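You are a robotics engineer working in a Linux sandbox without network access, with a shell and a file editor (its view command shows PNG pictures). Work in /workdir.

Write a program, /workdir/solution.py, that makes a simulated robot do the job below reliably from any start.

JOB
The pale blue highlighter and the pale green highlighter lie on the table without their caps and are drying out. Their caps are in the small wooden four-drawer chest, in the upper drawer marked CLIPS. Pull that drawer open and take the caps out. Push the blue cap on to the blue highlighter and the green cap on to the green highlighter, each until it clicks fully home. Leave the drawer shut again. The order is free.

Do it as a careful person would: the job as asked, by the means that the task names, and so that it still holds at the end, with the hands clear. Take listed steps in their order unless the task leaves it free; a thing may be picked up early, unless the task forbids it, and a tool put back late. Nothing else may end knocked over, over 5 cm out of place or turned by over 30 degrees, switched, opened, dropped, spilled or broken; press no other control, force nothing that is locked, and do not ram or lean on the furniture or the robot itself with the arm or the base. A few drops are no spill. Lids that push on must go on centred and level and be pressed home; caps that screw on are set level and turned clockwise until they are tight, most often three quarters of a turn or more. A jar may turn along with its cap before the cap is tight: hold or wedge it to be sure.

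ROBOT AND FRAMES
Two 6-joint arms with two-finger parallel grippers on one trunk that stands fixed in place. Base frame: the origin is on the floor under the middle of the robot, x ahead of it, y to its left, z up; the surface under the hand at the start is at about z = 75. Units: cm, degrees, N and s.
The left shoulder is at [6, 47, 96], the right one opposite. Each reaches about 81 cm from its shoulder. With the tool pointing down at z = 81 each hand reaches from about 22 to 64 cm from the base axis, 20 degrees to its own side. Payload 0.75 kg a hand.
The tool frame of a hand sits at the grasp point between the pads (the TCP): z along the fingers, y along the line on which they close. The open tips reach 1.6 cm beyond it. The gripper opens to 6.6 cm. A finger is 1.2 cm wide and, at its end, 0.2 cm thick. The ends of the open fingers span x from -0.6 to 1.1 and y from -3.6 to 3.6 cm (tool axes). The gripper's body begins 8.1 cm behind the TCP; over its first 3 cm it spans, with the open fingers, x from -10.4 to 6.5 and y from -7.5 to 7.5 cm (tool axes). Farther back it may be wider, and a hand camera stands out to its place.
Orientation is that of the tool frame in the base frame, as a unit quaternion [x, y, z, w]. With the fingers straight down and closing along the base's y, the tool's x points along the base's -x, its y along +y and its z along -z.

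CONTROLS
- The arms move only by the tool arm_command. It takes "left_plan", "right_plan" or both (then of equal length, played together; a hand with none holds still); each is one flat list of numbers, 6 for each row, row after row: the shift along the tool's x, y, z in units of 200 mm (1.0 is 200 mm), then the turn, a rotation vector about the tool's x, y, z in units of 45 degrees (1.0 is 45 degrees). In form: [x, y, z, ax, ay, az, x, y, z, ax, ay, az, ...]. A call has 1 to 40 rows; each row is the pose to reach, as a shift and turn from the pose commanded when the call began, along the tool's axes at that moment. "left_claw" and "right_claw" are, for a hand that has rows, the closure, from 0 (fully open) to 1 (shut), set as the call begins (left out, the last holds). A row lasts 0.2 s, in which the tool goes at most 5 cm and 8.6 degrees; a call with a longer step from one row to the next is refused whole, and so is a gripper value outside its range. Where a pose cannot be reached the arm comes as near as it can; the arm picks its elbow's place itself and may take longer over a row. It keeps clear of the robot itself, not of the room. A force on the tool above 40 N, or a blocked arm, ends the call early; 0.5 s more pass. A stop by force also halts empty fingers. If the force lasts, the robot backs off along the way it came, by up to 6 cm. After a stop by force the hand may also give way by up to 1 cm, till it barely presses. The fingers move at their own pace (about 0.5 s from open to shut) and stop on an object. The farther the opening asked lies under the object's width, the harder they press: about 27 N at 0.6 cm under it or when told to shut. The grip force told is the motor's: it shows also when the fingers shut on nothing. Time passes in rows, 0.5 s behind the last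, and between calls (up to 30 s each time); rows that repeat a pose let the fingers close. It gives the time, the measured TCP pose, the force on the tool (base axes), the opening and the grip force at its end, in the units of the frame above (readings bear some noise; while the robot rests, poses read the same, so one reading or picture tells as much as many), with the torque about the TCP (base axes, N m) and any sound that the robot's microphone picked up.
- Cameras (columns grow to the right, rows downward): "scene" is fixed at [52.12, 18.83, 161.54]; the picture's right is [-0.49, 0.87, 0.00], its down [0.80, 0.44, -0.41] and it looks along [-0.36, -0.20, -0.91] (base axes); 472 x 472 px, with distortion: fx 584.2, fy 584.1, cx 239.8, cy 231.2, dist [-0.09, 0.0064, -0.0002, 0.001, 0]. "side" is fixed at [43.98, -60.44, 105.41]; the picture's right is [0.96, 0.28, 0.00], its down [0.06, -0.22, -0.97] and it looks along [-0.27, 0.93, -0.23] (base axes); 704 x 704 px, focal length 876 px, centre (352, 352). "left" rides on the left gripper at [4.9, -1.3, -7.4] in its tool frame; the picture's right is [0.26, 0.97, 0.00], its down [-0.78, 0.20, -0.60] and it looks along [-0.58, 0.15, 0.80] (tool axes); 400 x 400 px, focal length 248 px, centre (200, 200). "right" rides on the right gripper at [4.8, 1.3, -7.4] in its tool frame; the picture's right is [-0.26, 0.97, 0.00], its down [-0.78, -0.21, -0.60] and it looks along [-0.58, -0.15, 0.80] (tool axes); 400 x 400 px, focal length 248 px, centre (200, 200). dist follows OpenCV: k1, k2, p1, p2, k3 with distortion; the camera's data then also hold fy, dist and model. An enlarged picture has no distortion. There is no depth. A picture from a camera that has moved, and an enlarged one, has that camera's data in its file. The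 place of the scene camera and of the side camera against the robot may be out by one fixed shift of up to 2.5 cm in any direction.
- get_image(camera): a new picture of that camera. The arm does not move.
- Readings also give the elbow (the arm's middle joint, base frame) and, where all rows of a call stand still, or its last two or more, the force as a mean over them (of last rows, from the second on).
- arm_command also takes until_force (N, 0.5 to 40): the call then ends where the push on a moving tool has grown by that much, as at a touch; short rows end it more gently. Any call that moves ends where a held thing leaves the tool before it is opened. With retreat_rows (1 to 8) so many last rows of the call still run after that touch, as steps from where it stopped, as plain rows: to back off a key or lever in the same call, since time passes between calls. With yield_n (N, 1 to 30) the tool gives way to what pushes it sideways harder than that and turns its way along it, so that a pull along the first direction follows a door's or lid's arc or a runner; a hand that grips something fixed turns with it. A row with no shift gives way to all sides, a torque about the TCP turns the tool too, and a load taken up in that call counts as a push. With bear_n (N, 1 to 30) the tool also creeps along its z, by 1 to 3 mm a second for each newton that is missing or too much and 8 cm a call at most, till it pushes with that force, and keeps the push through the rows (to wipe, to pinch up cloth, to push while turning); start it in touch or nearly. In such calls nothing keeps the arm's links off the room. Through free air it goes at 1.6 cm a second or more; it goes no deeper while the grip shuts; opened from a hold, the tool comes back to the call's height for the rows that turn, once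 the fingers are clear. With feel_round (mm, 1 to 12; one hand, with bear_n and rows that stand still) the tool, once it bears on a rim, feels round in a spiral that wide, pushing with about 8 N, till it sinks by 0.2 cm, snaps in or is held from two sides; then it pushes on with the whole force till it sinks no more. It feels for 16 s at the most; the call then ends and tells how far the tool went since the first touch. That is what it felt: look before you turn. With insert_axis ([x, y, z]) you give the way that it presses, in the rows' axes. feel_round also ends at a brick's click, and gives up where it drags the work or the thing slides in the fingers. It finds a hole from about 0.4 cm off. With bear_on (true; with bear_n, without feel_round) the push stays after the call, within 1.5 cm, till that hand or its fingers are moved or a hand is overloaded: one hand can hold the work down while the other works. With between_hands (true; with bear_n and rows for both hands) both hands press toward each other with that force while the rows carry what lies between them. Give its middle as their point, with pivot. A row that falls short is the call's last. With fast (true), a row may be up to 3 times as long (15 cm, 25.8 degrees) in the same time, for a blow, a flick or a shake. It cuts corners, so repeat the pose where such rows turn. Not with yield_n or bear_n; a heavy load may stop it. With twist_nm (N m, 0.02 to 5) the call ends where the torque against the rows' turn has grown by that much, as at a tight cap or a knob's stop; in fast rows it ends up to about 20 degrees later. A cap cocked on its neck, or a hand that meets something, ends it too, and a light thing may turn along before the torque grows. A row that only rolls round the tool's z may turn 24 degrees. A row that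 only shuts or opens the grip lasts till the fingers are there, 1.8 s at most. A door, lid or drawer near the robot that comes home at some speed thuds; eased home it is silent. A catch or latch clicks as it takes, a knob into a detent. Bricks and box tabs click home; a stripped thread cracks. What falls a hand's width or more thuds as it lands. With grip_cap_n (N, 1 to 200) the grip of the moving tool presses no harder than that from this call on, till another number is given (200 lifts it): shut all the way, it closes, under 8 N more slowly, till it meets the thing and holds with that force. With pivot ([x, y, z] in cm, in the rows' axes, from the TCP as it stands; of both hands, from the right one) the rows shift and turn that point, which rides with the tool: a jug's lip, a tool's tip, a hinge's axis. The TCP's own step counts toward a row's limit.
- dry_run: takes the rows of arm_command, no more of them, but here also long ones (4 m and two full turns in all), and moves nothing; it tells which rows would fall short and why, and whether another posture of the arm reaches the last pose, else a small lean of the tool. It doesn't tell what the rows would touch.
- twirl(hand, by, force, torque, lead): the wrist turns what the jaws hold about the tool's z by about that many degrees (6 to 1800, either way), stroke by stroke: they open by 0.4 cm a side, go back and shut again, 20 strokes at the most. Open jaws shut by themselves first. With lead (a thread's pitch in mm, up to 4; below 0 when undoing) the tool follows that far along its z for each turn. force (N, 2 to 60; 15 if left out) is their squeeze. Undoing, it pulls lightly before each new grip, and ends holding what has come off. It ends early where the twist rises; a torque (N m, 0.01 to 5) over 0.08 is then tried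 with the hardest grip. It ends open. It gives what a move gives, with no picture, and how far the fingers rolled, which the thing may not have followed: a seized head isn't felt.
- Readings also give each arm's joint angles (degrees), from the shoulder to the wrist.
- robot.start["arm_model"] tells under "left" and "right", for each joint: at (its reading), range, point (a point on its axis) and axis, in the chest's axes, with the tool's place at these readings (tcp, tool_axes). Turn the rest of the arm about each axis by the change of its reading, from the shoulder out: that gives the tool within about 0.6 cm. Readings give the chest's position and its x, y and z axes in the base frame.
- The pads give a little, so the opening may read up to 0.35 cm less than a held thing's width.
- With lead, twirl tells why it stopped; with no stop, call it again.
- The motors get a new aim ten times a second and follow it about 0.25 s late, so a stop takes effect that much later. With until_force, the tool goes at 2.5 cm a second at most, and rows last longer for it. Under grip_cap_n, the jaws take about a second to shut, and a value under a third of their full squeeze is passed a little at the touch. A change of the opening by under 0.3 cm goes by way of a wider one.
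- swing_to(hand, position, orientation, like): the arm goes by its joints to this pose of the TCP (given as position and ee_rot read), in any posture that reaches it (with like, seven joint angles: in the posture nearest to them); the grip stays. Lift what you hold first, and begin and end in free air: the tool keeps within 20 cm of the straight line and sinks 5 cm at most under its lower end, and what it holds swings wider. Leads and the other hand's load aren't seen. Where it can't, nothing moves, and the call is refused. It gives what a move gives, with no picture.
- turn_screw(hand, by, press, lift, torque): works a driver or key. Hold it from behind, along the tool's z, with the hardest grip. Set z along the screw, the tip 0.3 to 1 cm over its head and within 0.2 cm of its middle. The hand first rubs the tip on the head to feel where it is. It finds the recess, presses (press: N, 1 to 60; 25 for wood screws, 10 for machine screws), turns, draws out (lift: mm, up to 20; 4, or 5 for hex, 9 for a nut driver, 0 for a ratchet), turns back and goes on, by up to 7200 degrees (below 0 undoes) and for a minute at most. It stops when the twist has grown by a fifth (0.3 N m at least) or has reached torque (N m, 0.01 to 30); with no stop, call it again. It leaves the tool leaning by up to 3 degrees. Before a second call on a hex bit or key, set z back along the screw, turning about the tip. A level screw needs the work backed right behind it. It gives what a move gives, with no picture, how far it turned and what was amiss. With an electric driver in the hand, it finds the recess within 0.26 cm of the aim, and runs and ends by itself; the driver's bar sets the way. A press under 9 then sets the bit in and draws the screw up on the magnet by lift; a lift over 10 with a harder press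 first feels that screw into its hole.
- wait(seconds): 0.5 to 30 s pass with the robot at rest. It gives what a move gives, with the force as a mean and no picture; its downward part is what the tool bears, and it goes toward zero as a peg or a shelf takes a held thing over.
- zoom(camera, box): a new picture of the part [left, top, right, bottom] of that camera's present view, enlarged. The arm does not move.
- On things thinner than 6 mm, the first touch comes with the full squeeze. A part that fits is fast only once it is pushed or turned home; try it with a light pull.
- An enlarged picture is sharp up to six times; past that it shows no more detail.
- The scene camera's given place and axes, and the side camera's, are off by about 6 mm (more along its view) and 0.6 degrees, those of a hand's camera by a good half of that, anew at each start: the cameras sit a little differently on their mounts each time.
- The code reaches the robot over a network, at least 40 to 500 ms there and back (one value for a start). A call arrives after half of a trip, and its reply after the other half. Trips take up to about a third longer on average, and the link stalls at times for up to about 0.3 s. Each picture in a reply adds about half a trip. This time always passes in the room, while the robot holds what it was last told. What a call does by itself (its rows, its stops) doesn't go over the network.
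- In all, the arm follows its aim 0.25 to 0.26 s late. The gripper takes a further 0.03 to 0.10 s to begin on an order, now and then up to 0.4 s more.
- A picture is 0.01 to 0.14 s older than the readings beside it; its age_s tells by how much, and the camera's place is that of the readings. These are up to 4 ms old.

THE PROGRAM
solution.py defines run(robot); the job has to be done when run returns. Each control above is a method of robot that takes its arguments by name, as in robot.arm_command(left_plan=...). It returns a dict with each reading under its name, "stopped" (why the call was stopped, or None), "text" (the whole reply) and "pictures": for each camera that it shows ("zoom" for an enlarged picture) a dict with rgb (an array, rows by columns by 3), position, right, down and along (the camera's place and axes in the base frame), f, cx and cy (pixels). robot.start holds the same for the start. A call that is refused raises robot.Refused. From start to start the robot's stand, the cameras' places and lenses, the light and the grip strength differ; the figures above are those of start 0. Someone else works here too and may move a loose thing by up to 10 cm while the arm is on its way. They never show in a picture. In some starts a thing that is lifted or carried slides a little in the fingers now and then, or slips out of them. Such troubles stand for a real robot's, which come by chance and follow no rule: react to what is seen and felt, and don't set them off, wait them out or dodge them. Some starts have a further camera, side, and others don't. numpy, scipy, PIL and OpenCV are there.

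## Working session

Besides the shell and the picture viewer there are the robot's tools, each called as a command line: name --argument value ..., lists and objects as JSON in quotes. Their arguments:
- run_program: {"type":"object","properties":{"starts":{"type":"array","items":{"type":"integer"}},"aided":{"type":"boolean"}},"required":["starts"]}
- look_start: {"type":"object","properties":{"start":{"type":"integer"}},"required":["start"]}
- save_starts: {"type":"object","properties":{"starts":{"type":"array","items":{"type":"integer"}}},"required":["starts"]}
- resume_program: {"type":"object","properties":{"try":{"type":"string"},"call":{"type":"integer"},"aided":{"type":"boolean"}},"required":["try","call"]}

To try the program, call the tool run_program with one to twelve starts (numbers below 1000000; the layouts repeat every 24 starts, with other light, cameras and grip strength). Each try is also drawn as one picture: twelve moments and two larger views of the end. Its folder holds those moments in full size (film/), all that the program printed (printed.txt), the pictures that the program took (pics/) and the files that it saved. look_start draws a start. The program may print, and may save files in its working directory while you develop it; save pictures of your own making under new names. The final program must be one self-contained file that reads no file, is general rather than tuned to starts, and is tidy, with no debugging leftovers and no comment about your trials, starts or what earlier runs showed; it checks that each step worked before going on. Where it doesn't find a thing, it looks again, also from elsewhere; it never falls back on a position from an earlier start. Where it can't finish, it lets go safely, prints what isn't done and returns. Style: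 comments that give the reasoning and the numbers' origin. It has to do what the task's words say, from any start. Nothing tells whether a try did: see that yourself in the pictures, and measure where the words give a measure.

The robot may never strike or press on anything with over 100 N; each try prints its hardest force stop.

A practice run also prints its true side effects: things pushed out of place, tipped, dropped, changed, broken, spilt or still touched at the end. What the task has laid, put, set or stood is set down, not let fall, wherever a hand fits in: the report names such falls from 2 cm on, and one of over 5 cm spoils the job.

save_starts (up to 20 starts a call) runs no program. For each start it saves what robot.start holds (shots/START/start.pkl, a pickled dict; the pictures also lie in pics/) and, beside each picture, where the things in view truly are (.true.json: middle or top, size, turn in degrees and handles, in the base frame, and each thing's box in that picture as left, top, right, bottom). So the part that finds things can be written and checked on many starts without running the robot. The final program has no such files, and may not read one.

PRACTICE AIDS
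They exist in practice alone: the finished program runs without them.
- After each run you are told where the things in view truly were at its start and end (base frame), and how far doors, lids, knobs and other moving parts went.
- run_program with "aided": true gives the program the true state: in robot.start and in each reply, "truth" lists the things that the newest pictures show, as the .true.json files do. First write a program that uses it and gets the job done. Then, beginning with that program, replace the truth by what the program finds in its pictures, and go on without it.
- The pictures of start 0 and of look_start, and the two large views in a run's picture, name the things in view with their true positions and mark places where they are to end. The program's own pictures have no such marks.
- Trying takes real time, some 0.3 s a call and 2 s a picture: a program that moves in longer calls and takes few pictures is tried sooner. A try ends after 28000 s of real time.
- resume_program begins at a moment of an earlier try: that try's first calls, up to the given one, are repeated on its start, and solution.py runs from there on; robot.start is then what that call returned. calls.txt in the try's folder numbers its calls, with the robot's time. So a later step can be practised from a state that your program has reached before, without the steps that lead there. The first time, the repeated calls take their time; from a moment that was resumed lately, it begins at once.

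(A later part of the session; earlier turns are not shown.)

```bash
cd /workdir/dev; cat p1_fit.py p2_shapes.py
```

```text
# ---------------------------------------------------------------- pictures and the fit of shapes to their edges

class Picture:
    """A picture with its camera; .frame has the columns right, down, along and place."""

    def __init__(self, data):
        u, _, v = np.linalg.svd(np.column_stack([data["right"], data["down"], data["along"]]))
        self.frame = pose(data["position"], u @ v)
        self.f, self.centre = data["f"], np.array([data["cx"], data["cy"]])
        self.k1 = data["dist"][0] if "dist" in data else 0.0
        self.rgb = np.asarray(data["rgb"], np.float32)
        self.size = len(self.rgb)
        self.hidden = []  # convex solids that hide what lies behind them, in the frame's outer axes

    def without(self, solids):
        result = copy.copy(self)
        result.hidden = self.hidden + list(solids)
        return result

    def project(self, points):
        local = (np.asarray(points, float) - self.frame[:3, 3]) @ self.frame[:3, :3]
        flat = local[..., :2] / np.maximum(local[..., 2:], 0.5)
        if self.k1:
            flat = flat * (1 + self.k1 * np.minimum((flat ** 2).sum(-1, keepdims=True), 1.0))
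        return flat * self.f + self.centre

    def ray(self, pixel):
        return unit(self.frame[:3, :3] @ np.r_[(np.asarray(pixel) - self.centre) / self.f, 1.0])

    def inside(self, pixels, margin=0):
        return ((pixels > margin) & (pixels < self.size - margin)).all(-1)

    def mask(self, solids, grow=0):
        result = np.zeros((self.size, self.size), np.uint8)
        for solid in solids:
            hull = cv2.convexHull(np.round((self.project(solid) - 0.5) * 8).astype(np.int32))
            cv2.fillConvexPoly(result, hull, 1, shift=3)
        kernel = cv2.getStructuringElement(cv2.MORPH_ELLIPSE, (2 * abs(grow) + 1,) * 2)
        return (cv2.dilate if grow > 0 else cv2.erode)(result, kernel) > 0

    def resample(self, image, points):
        """What the image (of this picture's size) shows at a grid of points in space; 0 outside it."""
        pixels = (self.project(points) - 0.5).astype(np.float32)
        return cv2.remap(image.astype(np.float32), pixels[..., 0], pixels[..., 1], cv2.INTER_LINEAR)


def sample(image, pixels, order=1):
    return map_coordinates(image, [pixels[..., 1] - 0.5, pixels[..., 0] - 0.5], order=order, mode="nearest")


def outline(picture, solids, frame, spacing=4.0):
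    """Points on the outline of convex solids given in the frame, with their outward normals in the picture."""
    hulls = []
    for solid in solids:
        pixels = picture.project(carry(frame, solid))
        order = cv2.convexHull(pixels.astype(np.float32), returnPoints=False).ravel()
        side = np.roll(pixels[order], -1, 0) - pixels[order]
        length = np.linalg.norm(side, axis=1) + 1e-9
        hulls.append((solid[order], pixels[order], np.c_[side[:, 1], -side[:, 0]] / length[:, None], length))
    points, normals = [], []
    for corners, _, normal, length in hulls:
        ends = np.cumsum(length)
        along = np.arange(spacing / 2, ends[-1], max(spacing, ends[-1] / 600))
        k = np.searchsorted(ends, along)
        share = 1 - (ends[k] - along) / length[k]
        local = corners[k] + share[:, None] * (np.roll(corners, -1, 0)[k] - corners[k])
        pixels = picture.project(carry(frame, local))
        free = np.ones(len(k), bool)
        for other, other_pixels, other_normal, _ in hulls:
            if other is not corners:
                free &= ((pixels[:, None] - other_pixels) * other_normal).sum(-1).max(1) > 1.5
        points.append(local[free])
        normals.append(normal[k][free])
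    return np.vstack(points), np.vstack(normals)


def wireframe(picture, solids, frame, spacing=4.0):
    """Like outline, but with the visible creases between facets too."""
    camera = carry(inverse(frame), picture.frame[:3, 3])
    hulls, ends = [ConvexHull(solid) for solid in solids], []
    for hull in hulls:
        facet, corner = np.nonzero(hull.neighbors > np.arange(len(hull.neighbors))[:, None])
        pair = hull.equations[[facet, hull.neighbors[facet, corner]]]
        facing = (pair @ np.r_[camera, 1] > 0).sum(0)
        shown = (facing == 1) | (facing == 2) & ((pair[0, :, :3] * pair[1, :, :3]).sum(1) < 0.87)  # 30 degrees
        ends.append(hull.points[hull.simplices[facet[:, None], (corner[:, None] + (1, 2)) % 3]][shown])
    ends = np.vstack(ends)
    side = np.diff(picture.project(carry(frame, ends)), axis=1)[:, 0]
    length = np.linalg.norm(side, axis=1) + 1e-9
    total = np.cumsum(length)
    along = np.arange(spacing / 2, total[-1], max(spacing, total[-1] / 1200))
    k = np.searchsorted(total, along)
    points = ends[k, 1] + ((total[k] - along) / length[k])[:, None] * (ends[k, 0] - ends[k, 1])
    free = np.ones(len(k), bool)
    for hull in hulls:  # a point is hidden if its line of sight enters a solid, taken a hair smaller, before it
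        near, far = (carry(pose(), at) @ hull.equations[:, :3].T + hull.equations[:, 3] + 0.01 for at in (camera, points))
        share = near / np.where(near == far, 1e-9, near - far)
        free &= np.where(near > far, share, 0).max(1) > np.where(near <= far, share, 1).min(1).clip(max=1)
    return points[free], (side[:, ::-1] * (1, -1) / length[:, None])[k][free]


class Sight:
    """A shape in one picture, where a measure drawn from the colours falls off across the shape's outline."""

    lines = staticmethod(outline)

    def __init__(self, picture, solids, measure, contrast, margin=3):
        self.picture, self.solids, self.contrast = picture, solids, contrast
        self.image = measure(cv2.GaussianBlur(picture.rgb, (0, 0), 0.8))
        self.blocked = picture.mask(picture.hidden, margin)

    def fall(self, lines, side):
        """How steeply the measure falls along lines of points half a pixel apart, averaged to both sides."""
        profile = sum(sample(self.image, lines + k * side) for k in (-1, 0, 1)) / 3
        return -2 * gaussian_filter1d(profile, 1.5, axis=1, order=1, mode="nearest")

    def edges(self, frame, reach):
        """The shape's points in view, their normals, where the steepest fall near each lies, and if it is clear."""
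        points, normals = self.lines(self.picture, self.solids, frame)
        pixels = self.picture.project(carry(frame, points))
        keep = self.picture.inside(pixels, 3) & ~sample(self.blocked, pixels, 0)
        points, normals, pixels = points[keep], normals[keep], pixels[keep]
        steps = np.arange(-reach - 2, reach + 2.01, 0.5)
        across = pixels[:, None] + steps[:, None] * normals[:, None]
        fall = self.fall(across, normals[:, None, ::-1] * (1.5, -1.5))
        fall[sample(self.blocked, across, 0) | ~self.picture.inside(across, 1)] = 0
        peak = (fall >= np.roll(fall, 1, 1)) & (fall >= np.roll(fall, -1, 1)) & (np.abs(steps) <= reach)
        score = fall * peak * (1 - 0.5 * (steps / reach) ** 2)
        best, rows = np.clip(score.argmax(1), 1, len(steps) - 2), np.arange(len(points))
        before, top, after = (fall[rows, best + k] for k in (-1, 0, 1))
        offset = steps[best] + np.clip(0.25 * (before - after) / np.minimum(before - 2 * top + after, -1e-9), -0.5, 0.5)
        return points, normals, pixels + offset[:, None] * normals, (score[rows, best] > 0) & (top > self.contrast)

    def evidence(self, pixels, normals, blur):
        """How much each pixel looks like an edge with that normal, give or take blur pixels."""
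        across = normals * max(2.5, blur)
        return np.clip(sample(self.image, pixels - across, 0) - sample(self.image, pixels + across, 0), 0, 20 * self.contrast)

    def scores(self, frame, shifts, step):
        """How well the shape fits in the frame after each of the shifts, which are step apart."""
        points, normals = self.lines(self.picture, self.solids, frame, 7.0)
        pixels = self.picture.project(carry(frame, points) + shifts[:, None])
        evidence = self.evidence(pixels, normals, 0.8 * step * self.picture.f / np.linalg.norm((frame - self.picture.frame)[:3, 3]))
        return (evidence * (self.picture.inside(pixels) & ~sample(self.blocked, pixels, 0))).mean(-1)

    def sweep(self, guesses, axes, reach, step):
        """The guesses, best first, each shifted along the axes by up to reach (three numbers) to where it fits best."""
        shifts = grid(reach, step) @ axes.T
        scores = np.array([self.scores(guess, shifts, min(step)) for guess in guesses])
        return [moved(guesses[k], shifts[scores[k].argmax()]) for k in np.argsort(-scores.max(1))]


class CloseSight(Sight):
    """A shape so near that its facets show. A shaded facet may be darker than what is behind it, and a crease stronger
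    than the outline beside it; so all edges are modelled, and any change of colour across them counts."""

    lines = staticmethod(wireframe)

    def __init__(self, picture, solids):
        super().__init__(picture, solids, lambda rgb: np.stack([brightness(rgb), 1.5 * coolness(rgb)]), 0.012)
        self.blocked |= cv2.erode((picture.rgb.min(-1) > 240).astype(np.uint8), np.ones((9, 9))) > 0  # overexposed
        self.maps = {}

    def fall(self, lines, side):
        profiles = [sum(sample(image, lines + k * side) for k in (-1, 0, 1)) / 3 for image in self.image]
        return 2 * np.linalg.norm(gaussian_filter1d(np.array(profiles), 1.5, axis=2, order=1, mode="nearest"), axis=0)

    def evidence(self, pixels, normals, blur):
        size = int(np.clip(round(blur), 1, 6))
        if size not in self.maps:  # for each of 12 directions: the edges that face that way, weak ones nearly as strong
            down, right = np.gradient([cv2.GaussianBlur(image, (0, 0), 0.8) for image in self.image], axis=(1, 2))
            whole = np.sqrt((right ** 2 + down ** 2).sum(0)) + 1e-9
            parts = [np.linalg.norm(right * np.cos(way) + down * np.sin(way), axis=0) for way in np.arange(12) * np.pi / 12]
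            self.maps[size] = np.array([cv2.GaussianBlur(cv2.dilate(((part / whole) ** 8 * whole ** 2 / (whole ** 2 + 0.025 ** 2)).astype(np.float32),
                                                                    np.ones((size // 2 * 2 + 1,) * 2)), (0, 0), size / 2) for part in parts])
        column, row = np.clip(pixels, 0, self.picture.size - 1).astype(int).transpose(2, 0, 1)
        return self.maps[size][np.round(np.arctan2(normals[:, 1], normals[:, 0]) * 12 / np.pi).astype(int) % 12, row, column] - 0.15


def toward(picture, point):
    """Axes across and along the line of sight to the point."""
    ray = unit(point - picture.frame[:3, 3])
    across = unit(np.cross(picture.frame[:3, 1], ray))
    return np.column_stack([across, np.cross(ray, across), ray])


def grid(reach, step):
    return box(*(np.arange(-(far // near), far // near + 1) * near for far, near in zip(reach, step)))


def leant(frame, reach, step):
    """The frame turned about its own axes in all ways, by up to reach (three numbers)."""
    return [nudged(frame, np.r_[0, 0, 0, lean]) for lean in grid(reach, [step] * 3)]


def rivals(shifts, scores, count):
    """The best-scoring shifts that lie over 0.8 cm apart in their first two numbers, that is, across the view."""
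    for _ in range(count):
        best = shifts[scores.argmax()]
        yield best
        scores = np.where(np.linalg.norm((shifts - best)[:, :2], axis=1) < 0.8, -np.inf, scores)


def best_of(fits, enough):
    """The fit with the most points for it over those against it; or the first that is good enough and well in view."""
    tried = []
    for fit in fits:
        tried.append(fit)
        if fit.overall > enough and fit.seen.sum() > 0.7 * tried[0].seen.sum():
            return fit
    return max(tried, key=lambda fit: fit.seen.sum() * (fit.overall - 0.4))


class Fit:
    """Finds the numbers x that lay shapes on their edges.

    place(x) gives one frame for each sight; spread is how far each number is expected to lie from 0. For each
    sight .seen counts its outline points in view and .share tells which part of them has an edge within 1.5 px.
    """

    EDGE_NOISE = 2.0  # px; well over one point's scatter, since neighbours along an edge err together

    def __init__(self, sights, place, spread, reaches, start=None):
        spread = np.asarray(spread, float)
        x = np.zeros(len(spread)) if start is None else np.array(start, float)
        for reach in reaches:
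            edges = [sight.edges(frame, reach) for sight, frame in zip(sights, place(x))]

            def misses(values):
                return np.concatenate([((sight.picture.project(carry(frame, points)) - found) * normals).sum(1)
                                       for sight, frame, (points, normals, found, _) in zip(sights, place(values), edges)])

            clear = np.concatenate([edge[3] for edge in edges])
            miss = misses(x)
            slope = np.column_stack([(misses(x + step) - miss) / 1e-3 for step in np.diag(spread * 1e-3)])
            step = np.zeros(len(x))
            for width in np.geomspace(1.5 * reach, max(1.0, reach / 4), 6):
                weight = clear / (1 + ((miss + slope @ step) / width) ** 2) ** 2 / max(self.EDGE_NOISE, reach / 2) ** 2
                normal = slope.T @ (weight[:, None] * slope) + np.eye(len(x))
                step = -np.linalg.solve(normal, slope.T @ (weight * miss) + x / spread)
            x = x + step * spread
        good = np.split(clear & (np.abs(misses(x)) < 1.5), np.cumsum([len(edge[0]) for edge in edges])[:-1])
        self.x, self.frames = x, place(x)
        self.seen = np.array([len(part) for part in good])
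        self.share = np.array([part.sum() / max(len(part), 1) for part in good])
        self.overall = self.share @ self.seen / max(self.seen.sum(), 1)


def brightness(rgb):
    return np.log(rgb.mean(-1) + 12)


def darkness(rgb):
    return -brightness(rgb)


def blueness(rgb):
    """Wood and brass reflect little blue, so paper and pale plastic stand out against them in it."""
    return np.log(rgb[..., 2] + 12)


def woodness(rgb):
    """Red less blue, against the brightness round about: a ratio pixel by pixel would shift blurred edges."""
    return (rgb[..., 0] - rgb[..., 2]) / cv2.GaussianBlur(rgb[..., 0] + rgb[..., 2] + 20, (0, 0), 8)


def coolness(rgb):
    """Pale blue and pale green against wood, however each is shaded."""
    return np.log((rgb[..., 1] + rgb[..., 2]) / 2 + 8) - np.log(rgb[..., 0] + 8)


def narrowing(picture, point, slack):
    """Reaches for a fit, in px: from what a slack of so many cm comes to at that point, down to 3."""
    widest = max(slack * picture.f / np.linalg.norm(point - picture.frame[:3, 3]), 3)
    return np.r_[np.geomspace(widest, 3, 6), 3]

# ---------------------------------------------------------------- shapes (measured in enlarged pictures)

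TABLE = 75.0


def box(xs, ys, zs):
    return np.array([(x, y, z) for x in xs for y in ys for z in zs], float)


def stacked(*sections):
    """A convex solid through cross-sections, each given as (z, corners in x and y)."""
    return np.array([(x, y, z) for z, corners in sections for x, y in corners])


def circle(diameter):
    around = np.radians(np.arange(0, 360, 15))
    return diameter / 2 * np.c_[np.cos(around), np.sin(around)]


def octagon(*corners):
    return [(i * x, j * y) for x, y in corners for i in (-1, 1) for j in (-1, 1)]


# Pen and cap share one frame once the cap is home: its origin is at the pen's shoulder and the cap's mouth, z runs
# from the pen's tail to the cap's closed end, x across the thin way and y across the wide way.
THIN, WIDE, BARREL, NOSE, CAP_LENGTH = 1.2, 1.5, 9.05, 2.13, 3.6
OCTAGON, CAP_END = octagon((THIN / 2, 0.34), (0.26, WIDE / 2)), octagon((0.42, 0.55), (0.18, WIDE / 2))
FACETS = (0, 40, 90, -40)  # the ways in which the octagon's pairs of flats face
PEN = [stacked((-BARREL, OCTAGON), (-0.04, OCTAGON)),
       box((-THIN / 2, THIN / 2), (-WIDE / 2, WIDE / 2), (-0.04, 0)),
       stacked((0, circle(0.84)), (1.15, circle(0.84)), (1.58, circle(0.52))),
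       box((-0.12, 0.12), (-0.2, 0.2), (1.58, NOSE))]
CAP = [stacked((0, OCTAGON), (2.75, OCTAGON), (CAP_LENGTH, CAP_END))]
CAPPED = [stacked((-BARREL, OCTAGON), (2.75, OCTAGON), (CAP_LENGTH, CAP_END))]

# The chest's frame has its origin at the foot of the front's middle, x into the chest, y to the left and z up.
CHEST = box((0, 15), (-12.5, 12.5), (0, 15))
COLUMN, ROW = 6.1, 7.2  # the drawers lie this far to either side of the middle, and this far above each other
LABEL_Z, KNOB_Z = 12.88, 10.5  # of the upper drawers: the label's middle and that of the knob's head
LABEL = box((-0.08,), (-2.5, 2.5), (-0.75, 0.75))
LABELS = [LABEL + (0, y, z) for y in (-COLUMN, COLUMN) for z in (LABEL_Z, LABEL_Z - ROW)]
TRAVEL, DRAWER_FLOOR = 11.0, 8.2
FRONT, TRAY = box((0, 0.65), (-5.7, 5.7), (7.85, 14.3)), box((0.65, 12), (-5.5, 5.5), (7.85, 13.5))
RIMS, TOP = [box((0.65, 12), (5.1 * side, 5.5 * side), (13.5,)) for side in (-1, 1)], CHEST[1::2]  # lit from above

TIP = np.array([0.42, 0.0, 1.61])  # the middle of the fingers' ends in the tool frame


def fingers(opening):
    """In the tool frame: the fingers' ends, which have straight edges, and hulls round their roots."""
    def solid(side, *levels):  # each level: the way back from the tip, the way back that sets its width, thickness
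        return np.array([(x, side * (opening / 2 + y), TIP[2] - back) for back, spread, thick in levels
                         for x in (-0.07 - 0.35 * spread, 0.91 + 0.2 * spread) for y in (0.1 * back, thick)])
    return ([solid(side, (0, 0, 0.15), (4, 4, 1.98)) for side in (-1, 1)],
            [solid(side, (3.7, 3.7, 1.85), (5, 5.5, 2.4), (6.2, 6.6, 2.6), (9, 6, 2.7)) for side in (-1, 1)])
```

```bash
cd /workdir/dev; cat p3_arm.py p4_find.py
```

```text
# ---------------------------------------------------------------- the arms

class Trouble(Exception):
    """A step did not work out."""


class Arm:
    """One arm with its hand and camera. Its poses are as its own motors read them, which is up to 2 cm and 6 degrees
    from the truth; so whatever it must meet exactly is found with its own camera from close by."""

    JOINTS = [0, 1, 3, 4, 5, 6]  # the readings' third entry is no joint
    # Degrees by which each joint's aim must lead before it turns down or up. Friction and weight set them, so they
    # change with the posture and are learnt anew from every move; these are their means over the table.
    LEADS = np.array([[-0.17, -1.5, -0.35, -0.1, -0.45, -0.25], [0.13, 0.6, 0.48, 0.3, -0.1, 0.1]])
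    STIFFNESS = np.array([3.0, 3.7, 6.0, 1.0, 2.1, 1.0])  # N m for each degree that it leads by more
    SPARE = np.array([15, 15, 33, 15, 15, 22])  # degrees that each joint may need for a correction of 5 cm and 10 degrees
    FULL = 6.6  # the widest opening

    def __init__(self, robot, side, team):
        self.robot, self.side, self.team = robot, side, team
        self.model = {key: np.array(value) for key, value in robot.start["arm_model"][side].items()}
        self.trunk = np.array(robot.start["chest position"], float)
        # The robot stops 5 degrees short of a joint's end and keeps the elbow bent by 15; the aim leads by 2 more.
        self.limits = self.model["range"][self.JOINTS].T + np.array([[7, 7, 19, 7, 7, 7], [-7] * 6])
        self.note(robot.start)
        self.aim, self.leads, self.first_joints = self.tool, self.LEADS.copy(), self.joints
        self.lens = Picture(robot.start["pictures"][side])
        self.mount = inverse(self.tool) @ self.lens.frame  # the camera's frame in the tool's
        self.still, self.heard = True, ""

    def call(self, control, **arguments):
        """Calls a control of the robot, and lets both arms take note of the reply."""
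        try:
            reply = getattr(self.robot, control)(**arguments)
        except self.robot.Refused as refusal:
            raise Trouble(f"the robot refused a call ({refusal})") from refusal
        for arm in self.team:
            arm.heard += str(reply.get("heard", ""))
            if "left_position" in reply:
                arm.note(reply)
                arm.still = control == "wait"
        return reply

    def note(self, reply):
        self.tool = pose(reply[self.side + "_position"], Rotation.from_quat(reply[self.side + "_ee_rot"]).as_matrix())
        self.joints = np.array(reply[self.side + "_joint angles"], float)[self.JOINTS]
        self.opening = reply[self.side + "_opening"]

    def kinematics(self, joints):
        """The tool's pose at these joint angles, and how it shifts and turns with each."""
        frame, lines = pose(self.trunk), []
        for value, k in zip(joints, self.JOINTS):
            axis, point = unit(self.model["axis"][k]), self.model["point"][k]
            lines.append((frame[:3, :3] @ axis, carry(frame, point)))
            rotation = turn(axis * (value - self.model["at"][k]))
            frame = frame @ pose(point - rotation @ point, rotation)
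        tool = frame @ pose(self.model["tcp"], self.model["tool_axes"].T)
        axes, points = np.array(lines).transpose(1, 0, 2)
        return tool, np.vstack([np.radians(np.cross(axes, tool[:3, 3] - points)).T, axes.T])

    def follow(self, path, joints):
        """The joint angles, and their effects on the tool, along a path of poses that begins at these angles."""
        states = []
        for goal in path:
            for _ in range(3):
                tool, effect = self.kinematics(joints)
                joints = joints + np.clip(joint_turns(effect, difference(goal, tool)), -10, 10)
            states.append((joints, effect))
        return states

    def state(self):
        return self.follow([self.tool], self.joints)[0]

    def spare(self, joints):
        """How far the joints are from their limits, as a share of what a large correction may need."""
        return np.min(np.array([joints - self.limits[0], self.limits[1] - joints]) / self.SPARE)

    def unwinding(self, joints, goal, pace):
        """Poses on which all joints turn evenly to where the first posture would lead, with the hand rolled beforehand."""
        tool, effect = self.kinematics(self.first_joints)
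        end = self.first_joints + np.r_[np.zeros(5), heading(goal[:3, 0] @ tool[:3, :3]) * (effect[3:, 5] @ tool[:3, 2])]
        end = (self.follow(line(self.kinematics(end)[0], goal, 8, 12), end)[-1][0] + 180) % 360 - 180
        count = int(np.abs((end - joints) * (2.5 / pace, 2.5 / pace, 2.5 / pace, 1, 1, 1)).sum() / 7) + 2
        return [self.kinematics(between)[0] for between in np.linspace(joints, end, count)]

    def route(self, goal, pace, roundabout=False, start=None):
        """Poses on the way to the goal and the joints' states there; or None. The way is straight, unless a joint's
        stop bars that and a roundabout way is allowed. It begins where the arm is, or at start: (pose, joint angles)."""
        tool, joints = start or (self.tool, self.joints)
        for straight in (True, False)[:1 + roundabout]:
            path = line(tool, goal, pace, 6) if straight else self.unwinding(joints, goal, pace)
            states = self.follow(path, joints)
            spares = np.array([self.spare(state[0]) for state in states])
            if (spares > min(spares[0] - 0.02, 0)).all() and np.abs(difference(goal, self.kinematics(states[-1][0])[0])).max() < 0.5:
                return path, states
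        return None

    def reaches(self, goal, spare=0.0):
        """Whether the arm gets there with that much to spare; and with the wrist bent, or it would move coarsely."""
        route = self.route(goal, 5.0, True)
        return route is not None and min(self.spare(route[1][-1][0]), abs(route[1][-1][0][4]) / 30) > spare

    def legs(self, stops):
        """The poses on the ways from stop to stop; or None."""
        start, paths = (self.tool, self.joints), []
        for stop in stops:
            route = self.route(stop, 2.5, True, start)
            if route is None:
                return None
            start = stop, route[1][-1][0]
            paths.append(route[0])
        return paths

    def rows(self, aims):
        steps = [inverse(self.aim) @ aim for aim in aims]
        return [float(value) for step in steps for value in np.r_[step[:3, 3] / 20, turn_vector(step[:3, :3]) / 45]]

    def play(self, aims, opening=None, partner_aims=None, **options):
        """Sends poses as rows; and as many for the other arm, if they are given."""
        plans = [(self, aims)] + [(arm, partner_aims) for arm in self.team if partner_aims and arm is not self]
        for first in range(0, len(aims), 40):
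            order = {arm.side + "_plan": arm.rows(plan[first:first + 40]) for arm, plan in plans}
            if opening is not None:
                order[self.side + "_claw"] = float(np.clip(1 - opening / self.FULL, 0, 1))
            reply = self.call("arm_command", **order, **options)
            for arm, plan in plans:
                arm.aim = plan[:first + 40][-1]
                if reply["stopped"] or np.linalg.norm(arm.aim[:3, 3] - arm.tool[:3, 3]) > 7:
                    arm.aim = arm.tool  # after a stop, or out of reach, the robot aims where the arm has got to
            if self.aim is self.tool:
                break
        return reply

    def rest(self):
        """Lets the arms come to a stand and reads them again: they creep by a millimetre after a move."""
        if not self.still:
            self.call("wait", seconds=0.5)

    def strain(self, force, point):
        """The shift and turn of the aim at which the resting arm would bear on the point with that force."""
        effect = self.state()[1]
        load = np.r_[np.degrees(force), np.cross(point - self.tool[:3, 3], force)] / 100
        return effect @ (effect.T @ load / self.STIFFNESS)

    def move(self, goal, pace=2.0, opening=None, roundabout=False):
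        """Goes to the goal at so many cm a row. Each joint's aim leads by what the joint needs to move."""
        route = self.route(goal, pace, roundabout)
        if route is None:  # the robot would silently aim at the nearest pose instead, and all later rows would be off
            raise Trouble(f"a pose is out of the {self.side} arm's reach")
        path, states = route
        first, effect = states[0]
        lead, anchor, way, aims = np.clip(self.lag(effect), *self.leads), first, np.zeros(6), []
        for place, (joints, effect) in zip(path[1:], states[1:]):
            going = np.abs(joints - anchor) > 0.04
            way, anchor = np.where(going, np.sign(joints - anchor), way), np.where(going, joints, anchor)
            lead = np.select([way < 0, way > 0], self.leads, lead)
            aims.append(moved(place, *np.split(effect @ lead, 2)))
        # A row may go 5 cm and 8.6 degrees at most.
        reply = self.play([row for a, b in zip([self.aim] + aims, aims + aims[-1:]) for row in line(a, b, 4.5, 8)[1:]], opening)
        if not reply["stopped"]:
            joints, effect = self.state()
            lag = self.lag(effect)
            # A joint that went shows its lead; one that stayed shows only that its lead is greater.
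            shown = (np.abs(joints - first) > 0.1) & going | (way * (lag - lead) > 0)
            self.leads += 0.7 * (lag - self.leads) * (shown & np.array([way < 0, way > 0]))
            self.leads = np.sort(np.clip(self.leads, self.LEADS - 1.5, self.LEADS + 1.5), axis=0)
        return reply

    def lag(self, effect):
        return joint_turns(effect, difference(self.aim, self.tool))

    def push(self, shift, pace=0.5):
        """Shifts the aim itself, so that a force that the hand already exerts is kept."""
        count = int(np.ceil(max(np.linalg.norm(shift) / pace, 1)))
        return self.play([moved(self.aim, np.multiply(shift, k / count)) for k in range(1, count + 1)])

    def grip(self, opening):
        """Sets the fingers and waits for them: they need up to 0.5 s to begin and 0.5 s to go."""
        if self.play([self.aim] * 5, opening)["stopped"]:  # a stop halts them, and friction alone can set one off
            self.play([self.aim] * 5, opening)

    def relax(self):
        """Sets the aim anew, to one that moves no joint. Rows count from the aim, so this clears any error in our record of it."""
        self.leads = self.LEADS.copy()
        aim = moved(self.tool, *np.split(self.state()[1] @ self.leads.mean(0), 2))
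        with suppress(Trouble):  # close to the other hand this is refused, and the aim stays as it is
            self.call("swing_to", hand=self.side, position=aim[:3, 3].tolist(), like=np.insert(self.joints, 2, 0).tolist(),
                      orientation=Rotation.from_matrix(aim[:3, :3]).as_quat().tolist())
            self.aim = aim

    def look(self, at=None):
        """A picture from the hand, enlarged round the given points if there are any."""
        self.rest()
        if at is None:
            data = self.call("get_image", camera=self.side)["pictures"][self.side]
        else:
            self.lens.frame = self.tool @ self.mount
            data = self.call("zoom", camera=self.side, box=window(self.lens, at))["pictures"]["zoom"]
        picture = Picture(data)
        picture.frame = self.tool @ self.mount
        picture.hidden = [carry(self.tool, solid) for part in fingers(self.opening) for solid in part]
        return picture

    def learn_mount(self, views):
        """Finds where the camera really sits from where the fingers show in views, given as (picture, opening)."""
        camera = self.mount[:3, 3]

        def fingers_frame(x):
            return pose(camera + x[:3], turn(x[3:])) @ pose(-camera)

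        def sights(x, margin):
            result = []
            for picture, opening in views:
                ends, roots = fingers(opening)
                own = copy.copy(picture)
                own.frame, own.hidden = self.mount, [carry(fingers_frame(x), root) for root in roots]
                result.append(Sight(own, ends, darkness, 0.08, margin))
            return result

        fit, x = None, np.zeros(6)
        for margin, reaches in ((14, (28, 20, 14, 10)), (6, (10, 6, 4, 3))):
            fit = Fit(sights(x, margin), lambda v: [fingers_frame(v)] * len(views), [0.35] * 6, reaches, x)
            x = fit.x
        if fit.share.mean() < 0.4:
            return False
        self.mount = inverse(fit.frames[0]) @ self.mount
        return True


def joint_turns(effect, motion):
    return np.linalg.solve(effect.T @ effect + 1e-4 * np.eye(6), effect.T @ motion)


def window(picture, points):
    """The square part of a picture that holds the points, enlarging six times at most."""
    pixels = np.clip(picture.project(np.reshape(points, (-1, 3))), 0, picture.size)
    low, high = pixels.min(0), pixels.max(0)
    size = int(np.clip((high - low).max(), picture.size / 6 + 1, picture.size - 1))
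    left, top = np.clip((low + high - size) / 2, 0, picture.size - size).astype(int).tolist()
    return [left, top, left + size, top + size]



# ---------------------------------------------------------------- finding the chest

def spot_chest(picture):
    """The chest's frame, roughly, where the picture best matches a wooden front with four paper labels; or None."""
    wood = [(0, y, z) for y in (-11.5, -10, -2, 0, 2, 10, 11.5) for z in np.arange(1, 14.1, 1.45)]
    wood += [(0, side * COLUMN + y, LABEL_Z - row + z) for side in (-1, 1) for row in (0, ROW)
             for y in (-2, 2) for z in (-4.5, -1.7, 1.5)]
    paper = [label.mean(0) + (0, y, 0) for label in LABELS for y in np.linspace(-2, 2, 7)]
    beside = [(0, y, z) for y in (-13.7, 13.7) for z in range(0, 13, 2)] + [(-1, y, -0.7) for y in range(-12, 13, 2)]
    points = np.vstack([wood, paper, beside])
    pattern = np.repeat([1.0, 0.3, 0.0], [len(wood), len(paper), len(beside)])
    image = woodness(cv2.GaussianBlur(picture.rgb, (0, 0), 2.5))
    hidden = picture.mask(picture.hidden, 4)
    places = picture.frame[:3, 3] * (1, 1, 0) + box(np.arange(6, 40, 1.0), np.arange(-22, 22, 0.8), TABLE + np.arange(-4, 4.1))
    best, found = 0.62, None
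    for yaw in (-20, -10, 0, 10, 20):
        pixels = picture.project(places[:, None] + points @ turn(Z * yaw).T)
        column, row = np.clip(pixels, 0, picture.size - 1).astype(int).transpose(2, 0, 1)
        score = correlation(image[row, column], pattern, picture.inside(pixels) & ~hidden[row, column])
        if score.max() > best:
            best, found = score.max(), pose(places[score.argmax()], turn(Z * yaw))
    return found


def correlation(values, pattern, seen):
    """Of each row of values with the pattern, over the part seen, and marked down where that part is small."""
    count = seen.sum(-1, keepdims=True) + 1e-6
    a, b = ((v - (v * seen).sum(-1, keepdims=True) / count) * seen for v in (values, pattern))
    return (a * b).sum(-1) / np.sqrt((a * a).sum(-1) * (b * b).sum(-1) + 1e-6) * seen.mean(-1) ** 0.4


def paper(rgb):
    """Paper against wood, with the lettering (strokes of under 9 px) filled in."""
    return cv2.morphologyEx(blueness(rgb), cv2.MORPH_CLOSE, np.ones((9, 9), np.uint8))


def chest_sights(picture, chest, column, out):
    """Sights of the labels and outlines that move with the drawer, and of those that stay with the chest."""
    drawer = chest @ pose((-out, column, 0))
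    hidden = [carry(chest, box((0, 17), (-14, 14), (15, 20)))]  # the top has no outline against the table
    if carry(inverse(drawer), picture.frame[:3, 3])[0] < -4:
        moving, fixed = [Sight(picture, [LABEL + Z * LABEL_Z], paper, 0.03)], []
    else:  # from above, the label is seen edgewise, but the drawer's rims and the front edge of the top show well
        moving = [Sight(picture.without([carry(chest, TOP), carry(drawer, FRONT)]), RIMS, brightness, 0.01)] if out > 1 else []
        fixed = [Sight(picture.without([carry(chest, TOP * (1.1, 1.1, 1) + X)]), [TOP], brightness, 0.01)]
    if out > 1:
        hidden.append(carry(drawer, box((0, out), (-6.3, 6.3), (7.2, 15))))
        moving.append(Sight(picture.without([carry(chest, CHEST)]), [FRONT, TRAY], woodness, 0.015))
    rest = picture.without(hidden)
    labels = [label for label in LABELS if not np.allclose(label.mean(0)[1:], (column, LABEL_Z))]
    return moving, fixed + [Sight(rest, [label], paper, 0.03) for label in labels] + [Sight(rest, [CHEST], woodness, 0.012)]


def fit_chest(picture, chest, column, out, play):
    """The fit of the chest, with its frame last and with how far the upper drawer in that column stands out (.out).

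    The chest is believed to be there, give or take 0.9 cm, and the drawer to be out by so much, give or take play.
    """
    knob = pose((0, 0, KNOB_Z))
    for slack in (0.9, 0.4):  # twice, since what hides what depends on the place
        moving, fixed = chest_sights(picture, chest, column, out)
        start, believed = chest @ pose((-out, column, KNOB_Z)), out

        def place(x):
            drawer = nudged(start, x) @ inverse(knob)
            return [drawer] * len(moving) + [drawer @ pose((believed + x[6], -column, 0))] * len(fixed)

        fit = Fit(moving + fixed, place, [2, 2, 2, 5, 5, 5, play], narrowing(picture, start[:3, 3], slack))
        chest, out = fit.frames[-1], out + fit.x[6]
    # The drawer is what the hand goes for, so a good fit of all the rest must not make up for a bad one of it.
    fit.out, fit.overall = out, min(fit.overall, fit.share[:len(moving)] @ fit.seen[:len(moving)] / max(fit.seen[:len(moving)].sum(), 1))
    show(fit, "chest")
    return fit


def chest_fits(picture, chest, column, out, play):
    """Fits from the belief; then from places within 6 cm of it, since from another posture the arm reads the chest's
    place differently; then, if the drawer may have moved, from all along its travel."""
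    yield fit_chest(picture, chest, column, out, play)
    moving, fixed = chest_sights(picture, chest, column, out)
    drawer = chest @ pose((-out, column, 0))
    shifts, axes = grid((6, 6, 3), (0.3, 0.3, 0.75)), toward(picture, carry(drawer, Z * KNOB_Z))
    scores = sum(weight * sight.scores(frame, shifts @ axes.T, 0.3)
                 for sights, frame, weight in ((moving, drawer, 4), (fixed, chest, 1)) for sight in sights)
    for shift in rivals(shifts, scores, 5):
        yield fit_chest(picture, moved(chest, axes @ shift), column, out, play)
    for other in np.arange(0, TRAVEL + 0.1) if play > 0.3 else ():
        yield fit_chest(picture, chest, column, other, play)


def word_likeness(picture, label, word):
    """How well the ink on a label (given by the frame at its middle) correlates with the word in block letters."""
    ys, zs = np.meshgrid(np.linspace(2.2, -2.2, 132), np.linspace(0.56, -0.56, 34))
    sheet = picture.resample(brightness(picture.rgb), carry(label, np.stack([0 * ys, ys, zs], -1)))
    ink = cv2.morphologyEx(sheet, cv2.MORPH_BLACKHAT, np.ones((9, 9), np.uint8))
    letters = []
    for letter in word:  # the labels are typewritten, so all letters take up the same room
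        cell = np.zeros((60, 70), np.uint8)
        cv2.putText(cell, letter, (20, 45), cv2.FONT_HERSHEY_SIMPLEX, 1.4, 255, 3)
        left, top, width, height = cv2.boundingRect(cell)
        margin = max(4, 14 - width // 2)
        letters.append(cv2.resize(cell[top:top + height, left - margin:left + width + margin], (20, 30), interpolation=cv2.INTER_AREA))
    written = np.pad(np.hstack(letters), 4).astype(np.float32)
    return max(cv2.matchTemplate(cv2.GaussianBlur(ink, (0, 0), 1.5),
                                 cv2.GaussianBlur(cv2.resize(written, (width, height), interpolation=cv2.INTER_AREA), (0, 0), 1.5),
                                 cv2.TM_CCOEFF_NORMED).max() for width in range(70, 120, 2) for height in range(20, 34, 2))


# ---------------------------------------------------------------- finding pens and caps

class Thing:
    """A pen or a cap at some place."""

    def __init__(self, shape, frame, tint=np.nan):
        self.shape, self.frame, self.tint = shape, frame, tint
        self.middle, self.bounds = carry(frame, middle_of(shape)), (frame, np.vstack(shape))
        self.high = self.middle[2] > TABLE + DRAWER_FLOOR / 2  # in the drawer, not on the table


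class Seen(Thing):
    """A thing as one picture shows it."""

    def __init__(self, sight, guess, spread, slack):
        picture, shape = sight.picture, sight.solids
        middle = pose(middle_of(shape))
        self.fit = Fit([sight], lambda x: [nudged(guess @ middle, x) @ inverse(middle)], spread,
                       narrowing(picture, carry(guess, middle[:3, 3]), slack))
        super().__init__(shape, self.fit.frames[0])
        self.share, self.seen = self.fit.share[0], self.fit.seen[0]
        rim = picture.project(carry(self.frame, outline(picture, shape, self.frame)[0]))
        self.whole = self.seen > 0.88 * len(rim) and picture.inside(rim, 5).all()  # else its ends cannot be told apart
        body = picture.rgb[picture.mask([carry(self.frame, shape[0])], -1) & ~sight.blocked]
        body = body[body.max(-1) < 250]  # overexposed parts have lost their hue
        self.tint = np.log(body[:, 2].sum() / body[:, 1].sum()) if len(body) > 8 else np.nan  # blue over green


def middle_of(shape):
    return (np.vstack(shape).min(0) + np.vstack(shape).max(0)) / 2


def end_for_end(shape):
    return pose(middle_of(shape), turn(X * 180)) @ pose(-middle_of(shape))


def swung(thing, yaws):
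    """The thing's frame turned about the vertical through its middle."""
    return [pose(thing.middle, turn(Z * yaw)) @ pose(-thing.middle) @ thing.frame for yaw in yaws]


LYING = [turn(Z * yaw) @ turn(Y * 90) for yaw in range(0, 360, 6)]
STANDING = [turn(Z * yaw) for yaw in range(0, 180, 30)]


def search(picture, mask, ground, give, kinds, measure):
    """The things that fill the mask and rest on the ground: a frame with z up, which may be off by give. Kinds are
    given as (shape, ways to rest)."""
    hidden = picture.mask(picture.hidden, 3)
    mask, things = mask & ~hidden, []
    camera = carry(inverse(ground), picture.frame[:3, 3])
    for _ in range(8):
        pixels = np.argwhere(mask)[:, ::-1]
        pixels = pixels[::max(len(pixels) // 1200, 2)] + 0.5
        rays = np.c_[(pixels - picture.centre) / picture.f, np.ones(len(pixels))] @ (ground[:3, :3].T @ picture.frame[:3, :3]).T
        rays = rays[rays[:, 2] < -0.6 * np.linalg.norm(rays, axis=1)]  # a flatter view tells too little
        if len(rays) < 10:
            break
        filled = np.where(hidden, 0.5, cv2.GaussianBlur(mask.astype(np.float32), (0, 0), 1.0))
        tried = []
        for shape, ways in kinds:
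            corners = shape[0][:8] * (0.8, 0.8, 0)
            low, high = np.vstack(shape)[:, 2].min(), shape[0][:, 2].max()
            inner = np.vstack([corners[k % 2::2] + Z * z for k, z in enumerate(np.linspace(low + 0.2, high - 0.2, 8))])
            inner = np.vstack([inner] + [solid.mean(0) for solid in shape[2:] for _ in range(3)]) - middle_of(shape)
            height = -(np.vstack(shape) - middle_of(shape)).dot(ways[0][2]).min()
            places = camera + rays * ((height - camera[2]) / rays[:, 2:])
            scores = np.array([sample(filled, picture.project(carry(ground, places[:, None] + inner @ axes.T)), 0).mean(-1)
                               for axes in ways])
            # An upright cap fills its patch however it is turned, and a pen nearly so with its ends swapped.
            best = scores.max(1).argmax()
            for way in range(len(ways)) if ways is STANDING else (best, best - len(ways) // 2):
                if scores[way].max() > 0.7:
                    guess = ground @ pose(places[scores[way].argmax()], ways[way]) @ pose(-middle_of(shape))
                    spread = [0.7, 0.7, give, 2, 2, 20] if ways is STANDING else [give, 1, 1, 10, 7 * give, 3]
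                    tried.append(Seen(Sight(picture, shape, measure, 0.02), guess, spread, 0.6))
        if not tried:
            break
        best = max(tried, key=lambda thing: thing.seen * (thing.share - 0.4))
        if best.share > 0.35 and best.whole:
            things.append(best)
        mask = mask & ~picture.mask([carry(best.frame, solid) for solid in best.shape], 4)
    return things


def standing_out(image, width):
    """By how much each pixel tops its surroundings, for patches up to so many px wide."""
    return cv2.morphologyEx(image, cv2.MORPH_TOPHAT, cv2.getStructuringElement(cv2.MORPH_ELLIPSE, (int(width) | 1,) * 2))


def on_table(picture):
    """Pens and caps on the table: pale things much brighter than the table on both sides of them."""
    rgb = cv2.GaussianBlur(picture.rgb, (0, 0), 1.0)
    mask = (standing_out(brightness(rgb), 3.8 * picture.f / (picture.frame[2, 3] - TABLE)) > 0.4) & (coolness(rgb) > -0.15)
    things = search(picture, mask, pose(Z * TABLE), 0.7, [(PEN, LYING), (CAPPED, LYING), (CAP, LYING), (CAP, STANDING)], brightness)
    return [thing for thing in things if thing.share > 0.7]


def in_drawer(picture, drawer):
    """Caps in the open drawer: what is less wood-coloured than its surroundings, seen through the open top."""
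    floor = drawer @ pose(Z * DRAWER_FLOOR)
    scale = picture.f / np.linalg.norm((floor - picture.frame)[:3, 3])  # px to the cm
    image = standing_out(coolness(cv2.GaussianBlur(picture.rgb, (0, 0), 1.2)), 2.8 * scale)
    image *= picture.mask([carry(drawer, box((0.7, TRAVEL), (-5.1, 5.1), (13.5,)))])
    # In the sun a cap tints the wall beside it, and in the shade the wood tints the cap; so no one level suits all.
    caps = [cap for level in (0.28, 0.2, 0.12) for cap in search(picture, image > level, floor, 0.08, [(CAP, STANDING), (CAP, LYING)], coolness)]
    # Of a lying cap, one end is in its own shade and has no outline.
    caps = [cap for cap in caps if (cap.share > 0.7 or not upright(cap.frame)) and abs(carry(inverse(floor), cap.middle)[1]) < 5]
    caps.sort(key=lambda cap: -cap.share)
    pixels = [picture.project(cap.middle) for cap in caps]
    return [cap for k, cap in enumerate(caps) if all(np.linalg.norm(pixels[k] - better) > 1.3 * scale for better in pixels[:k])]
```

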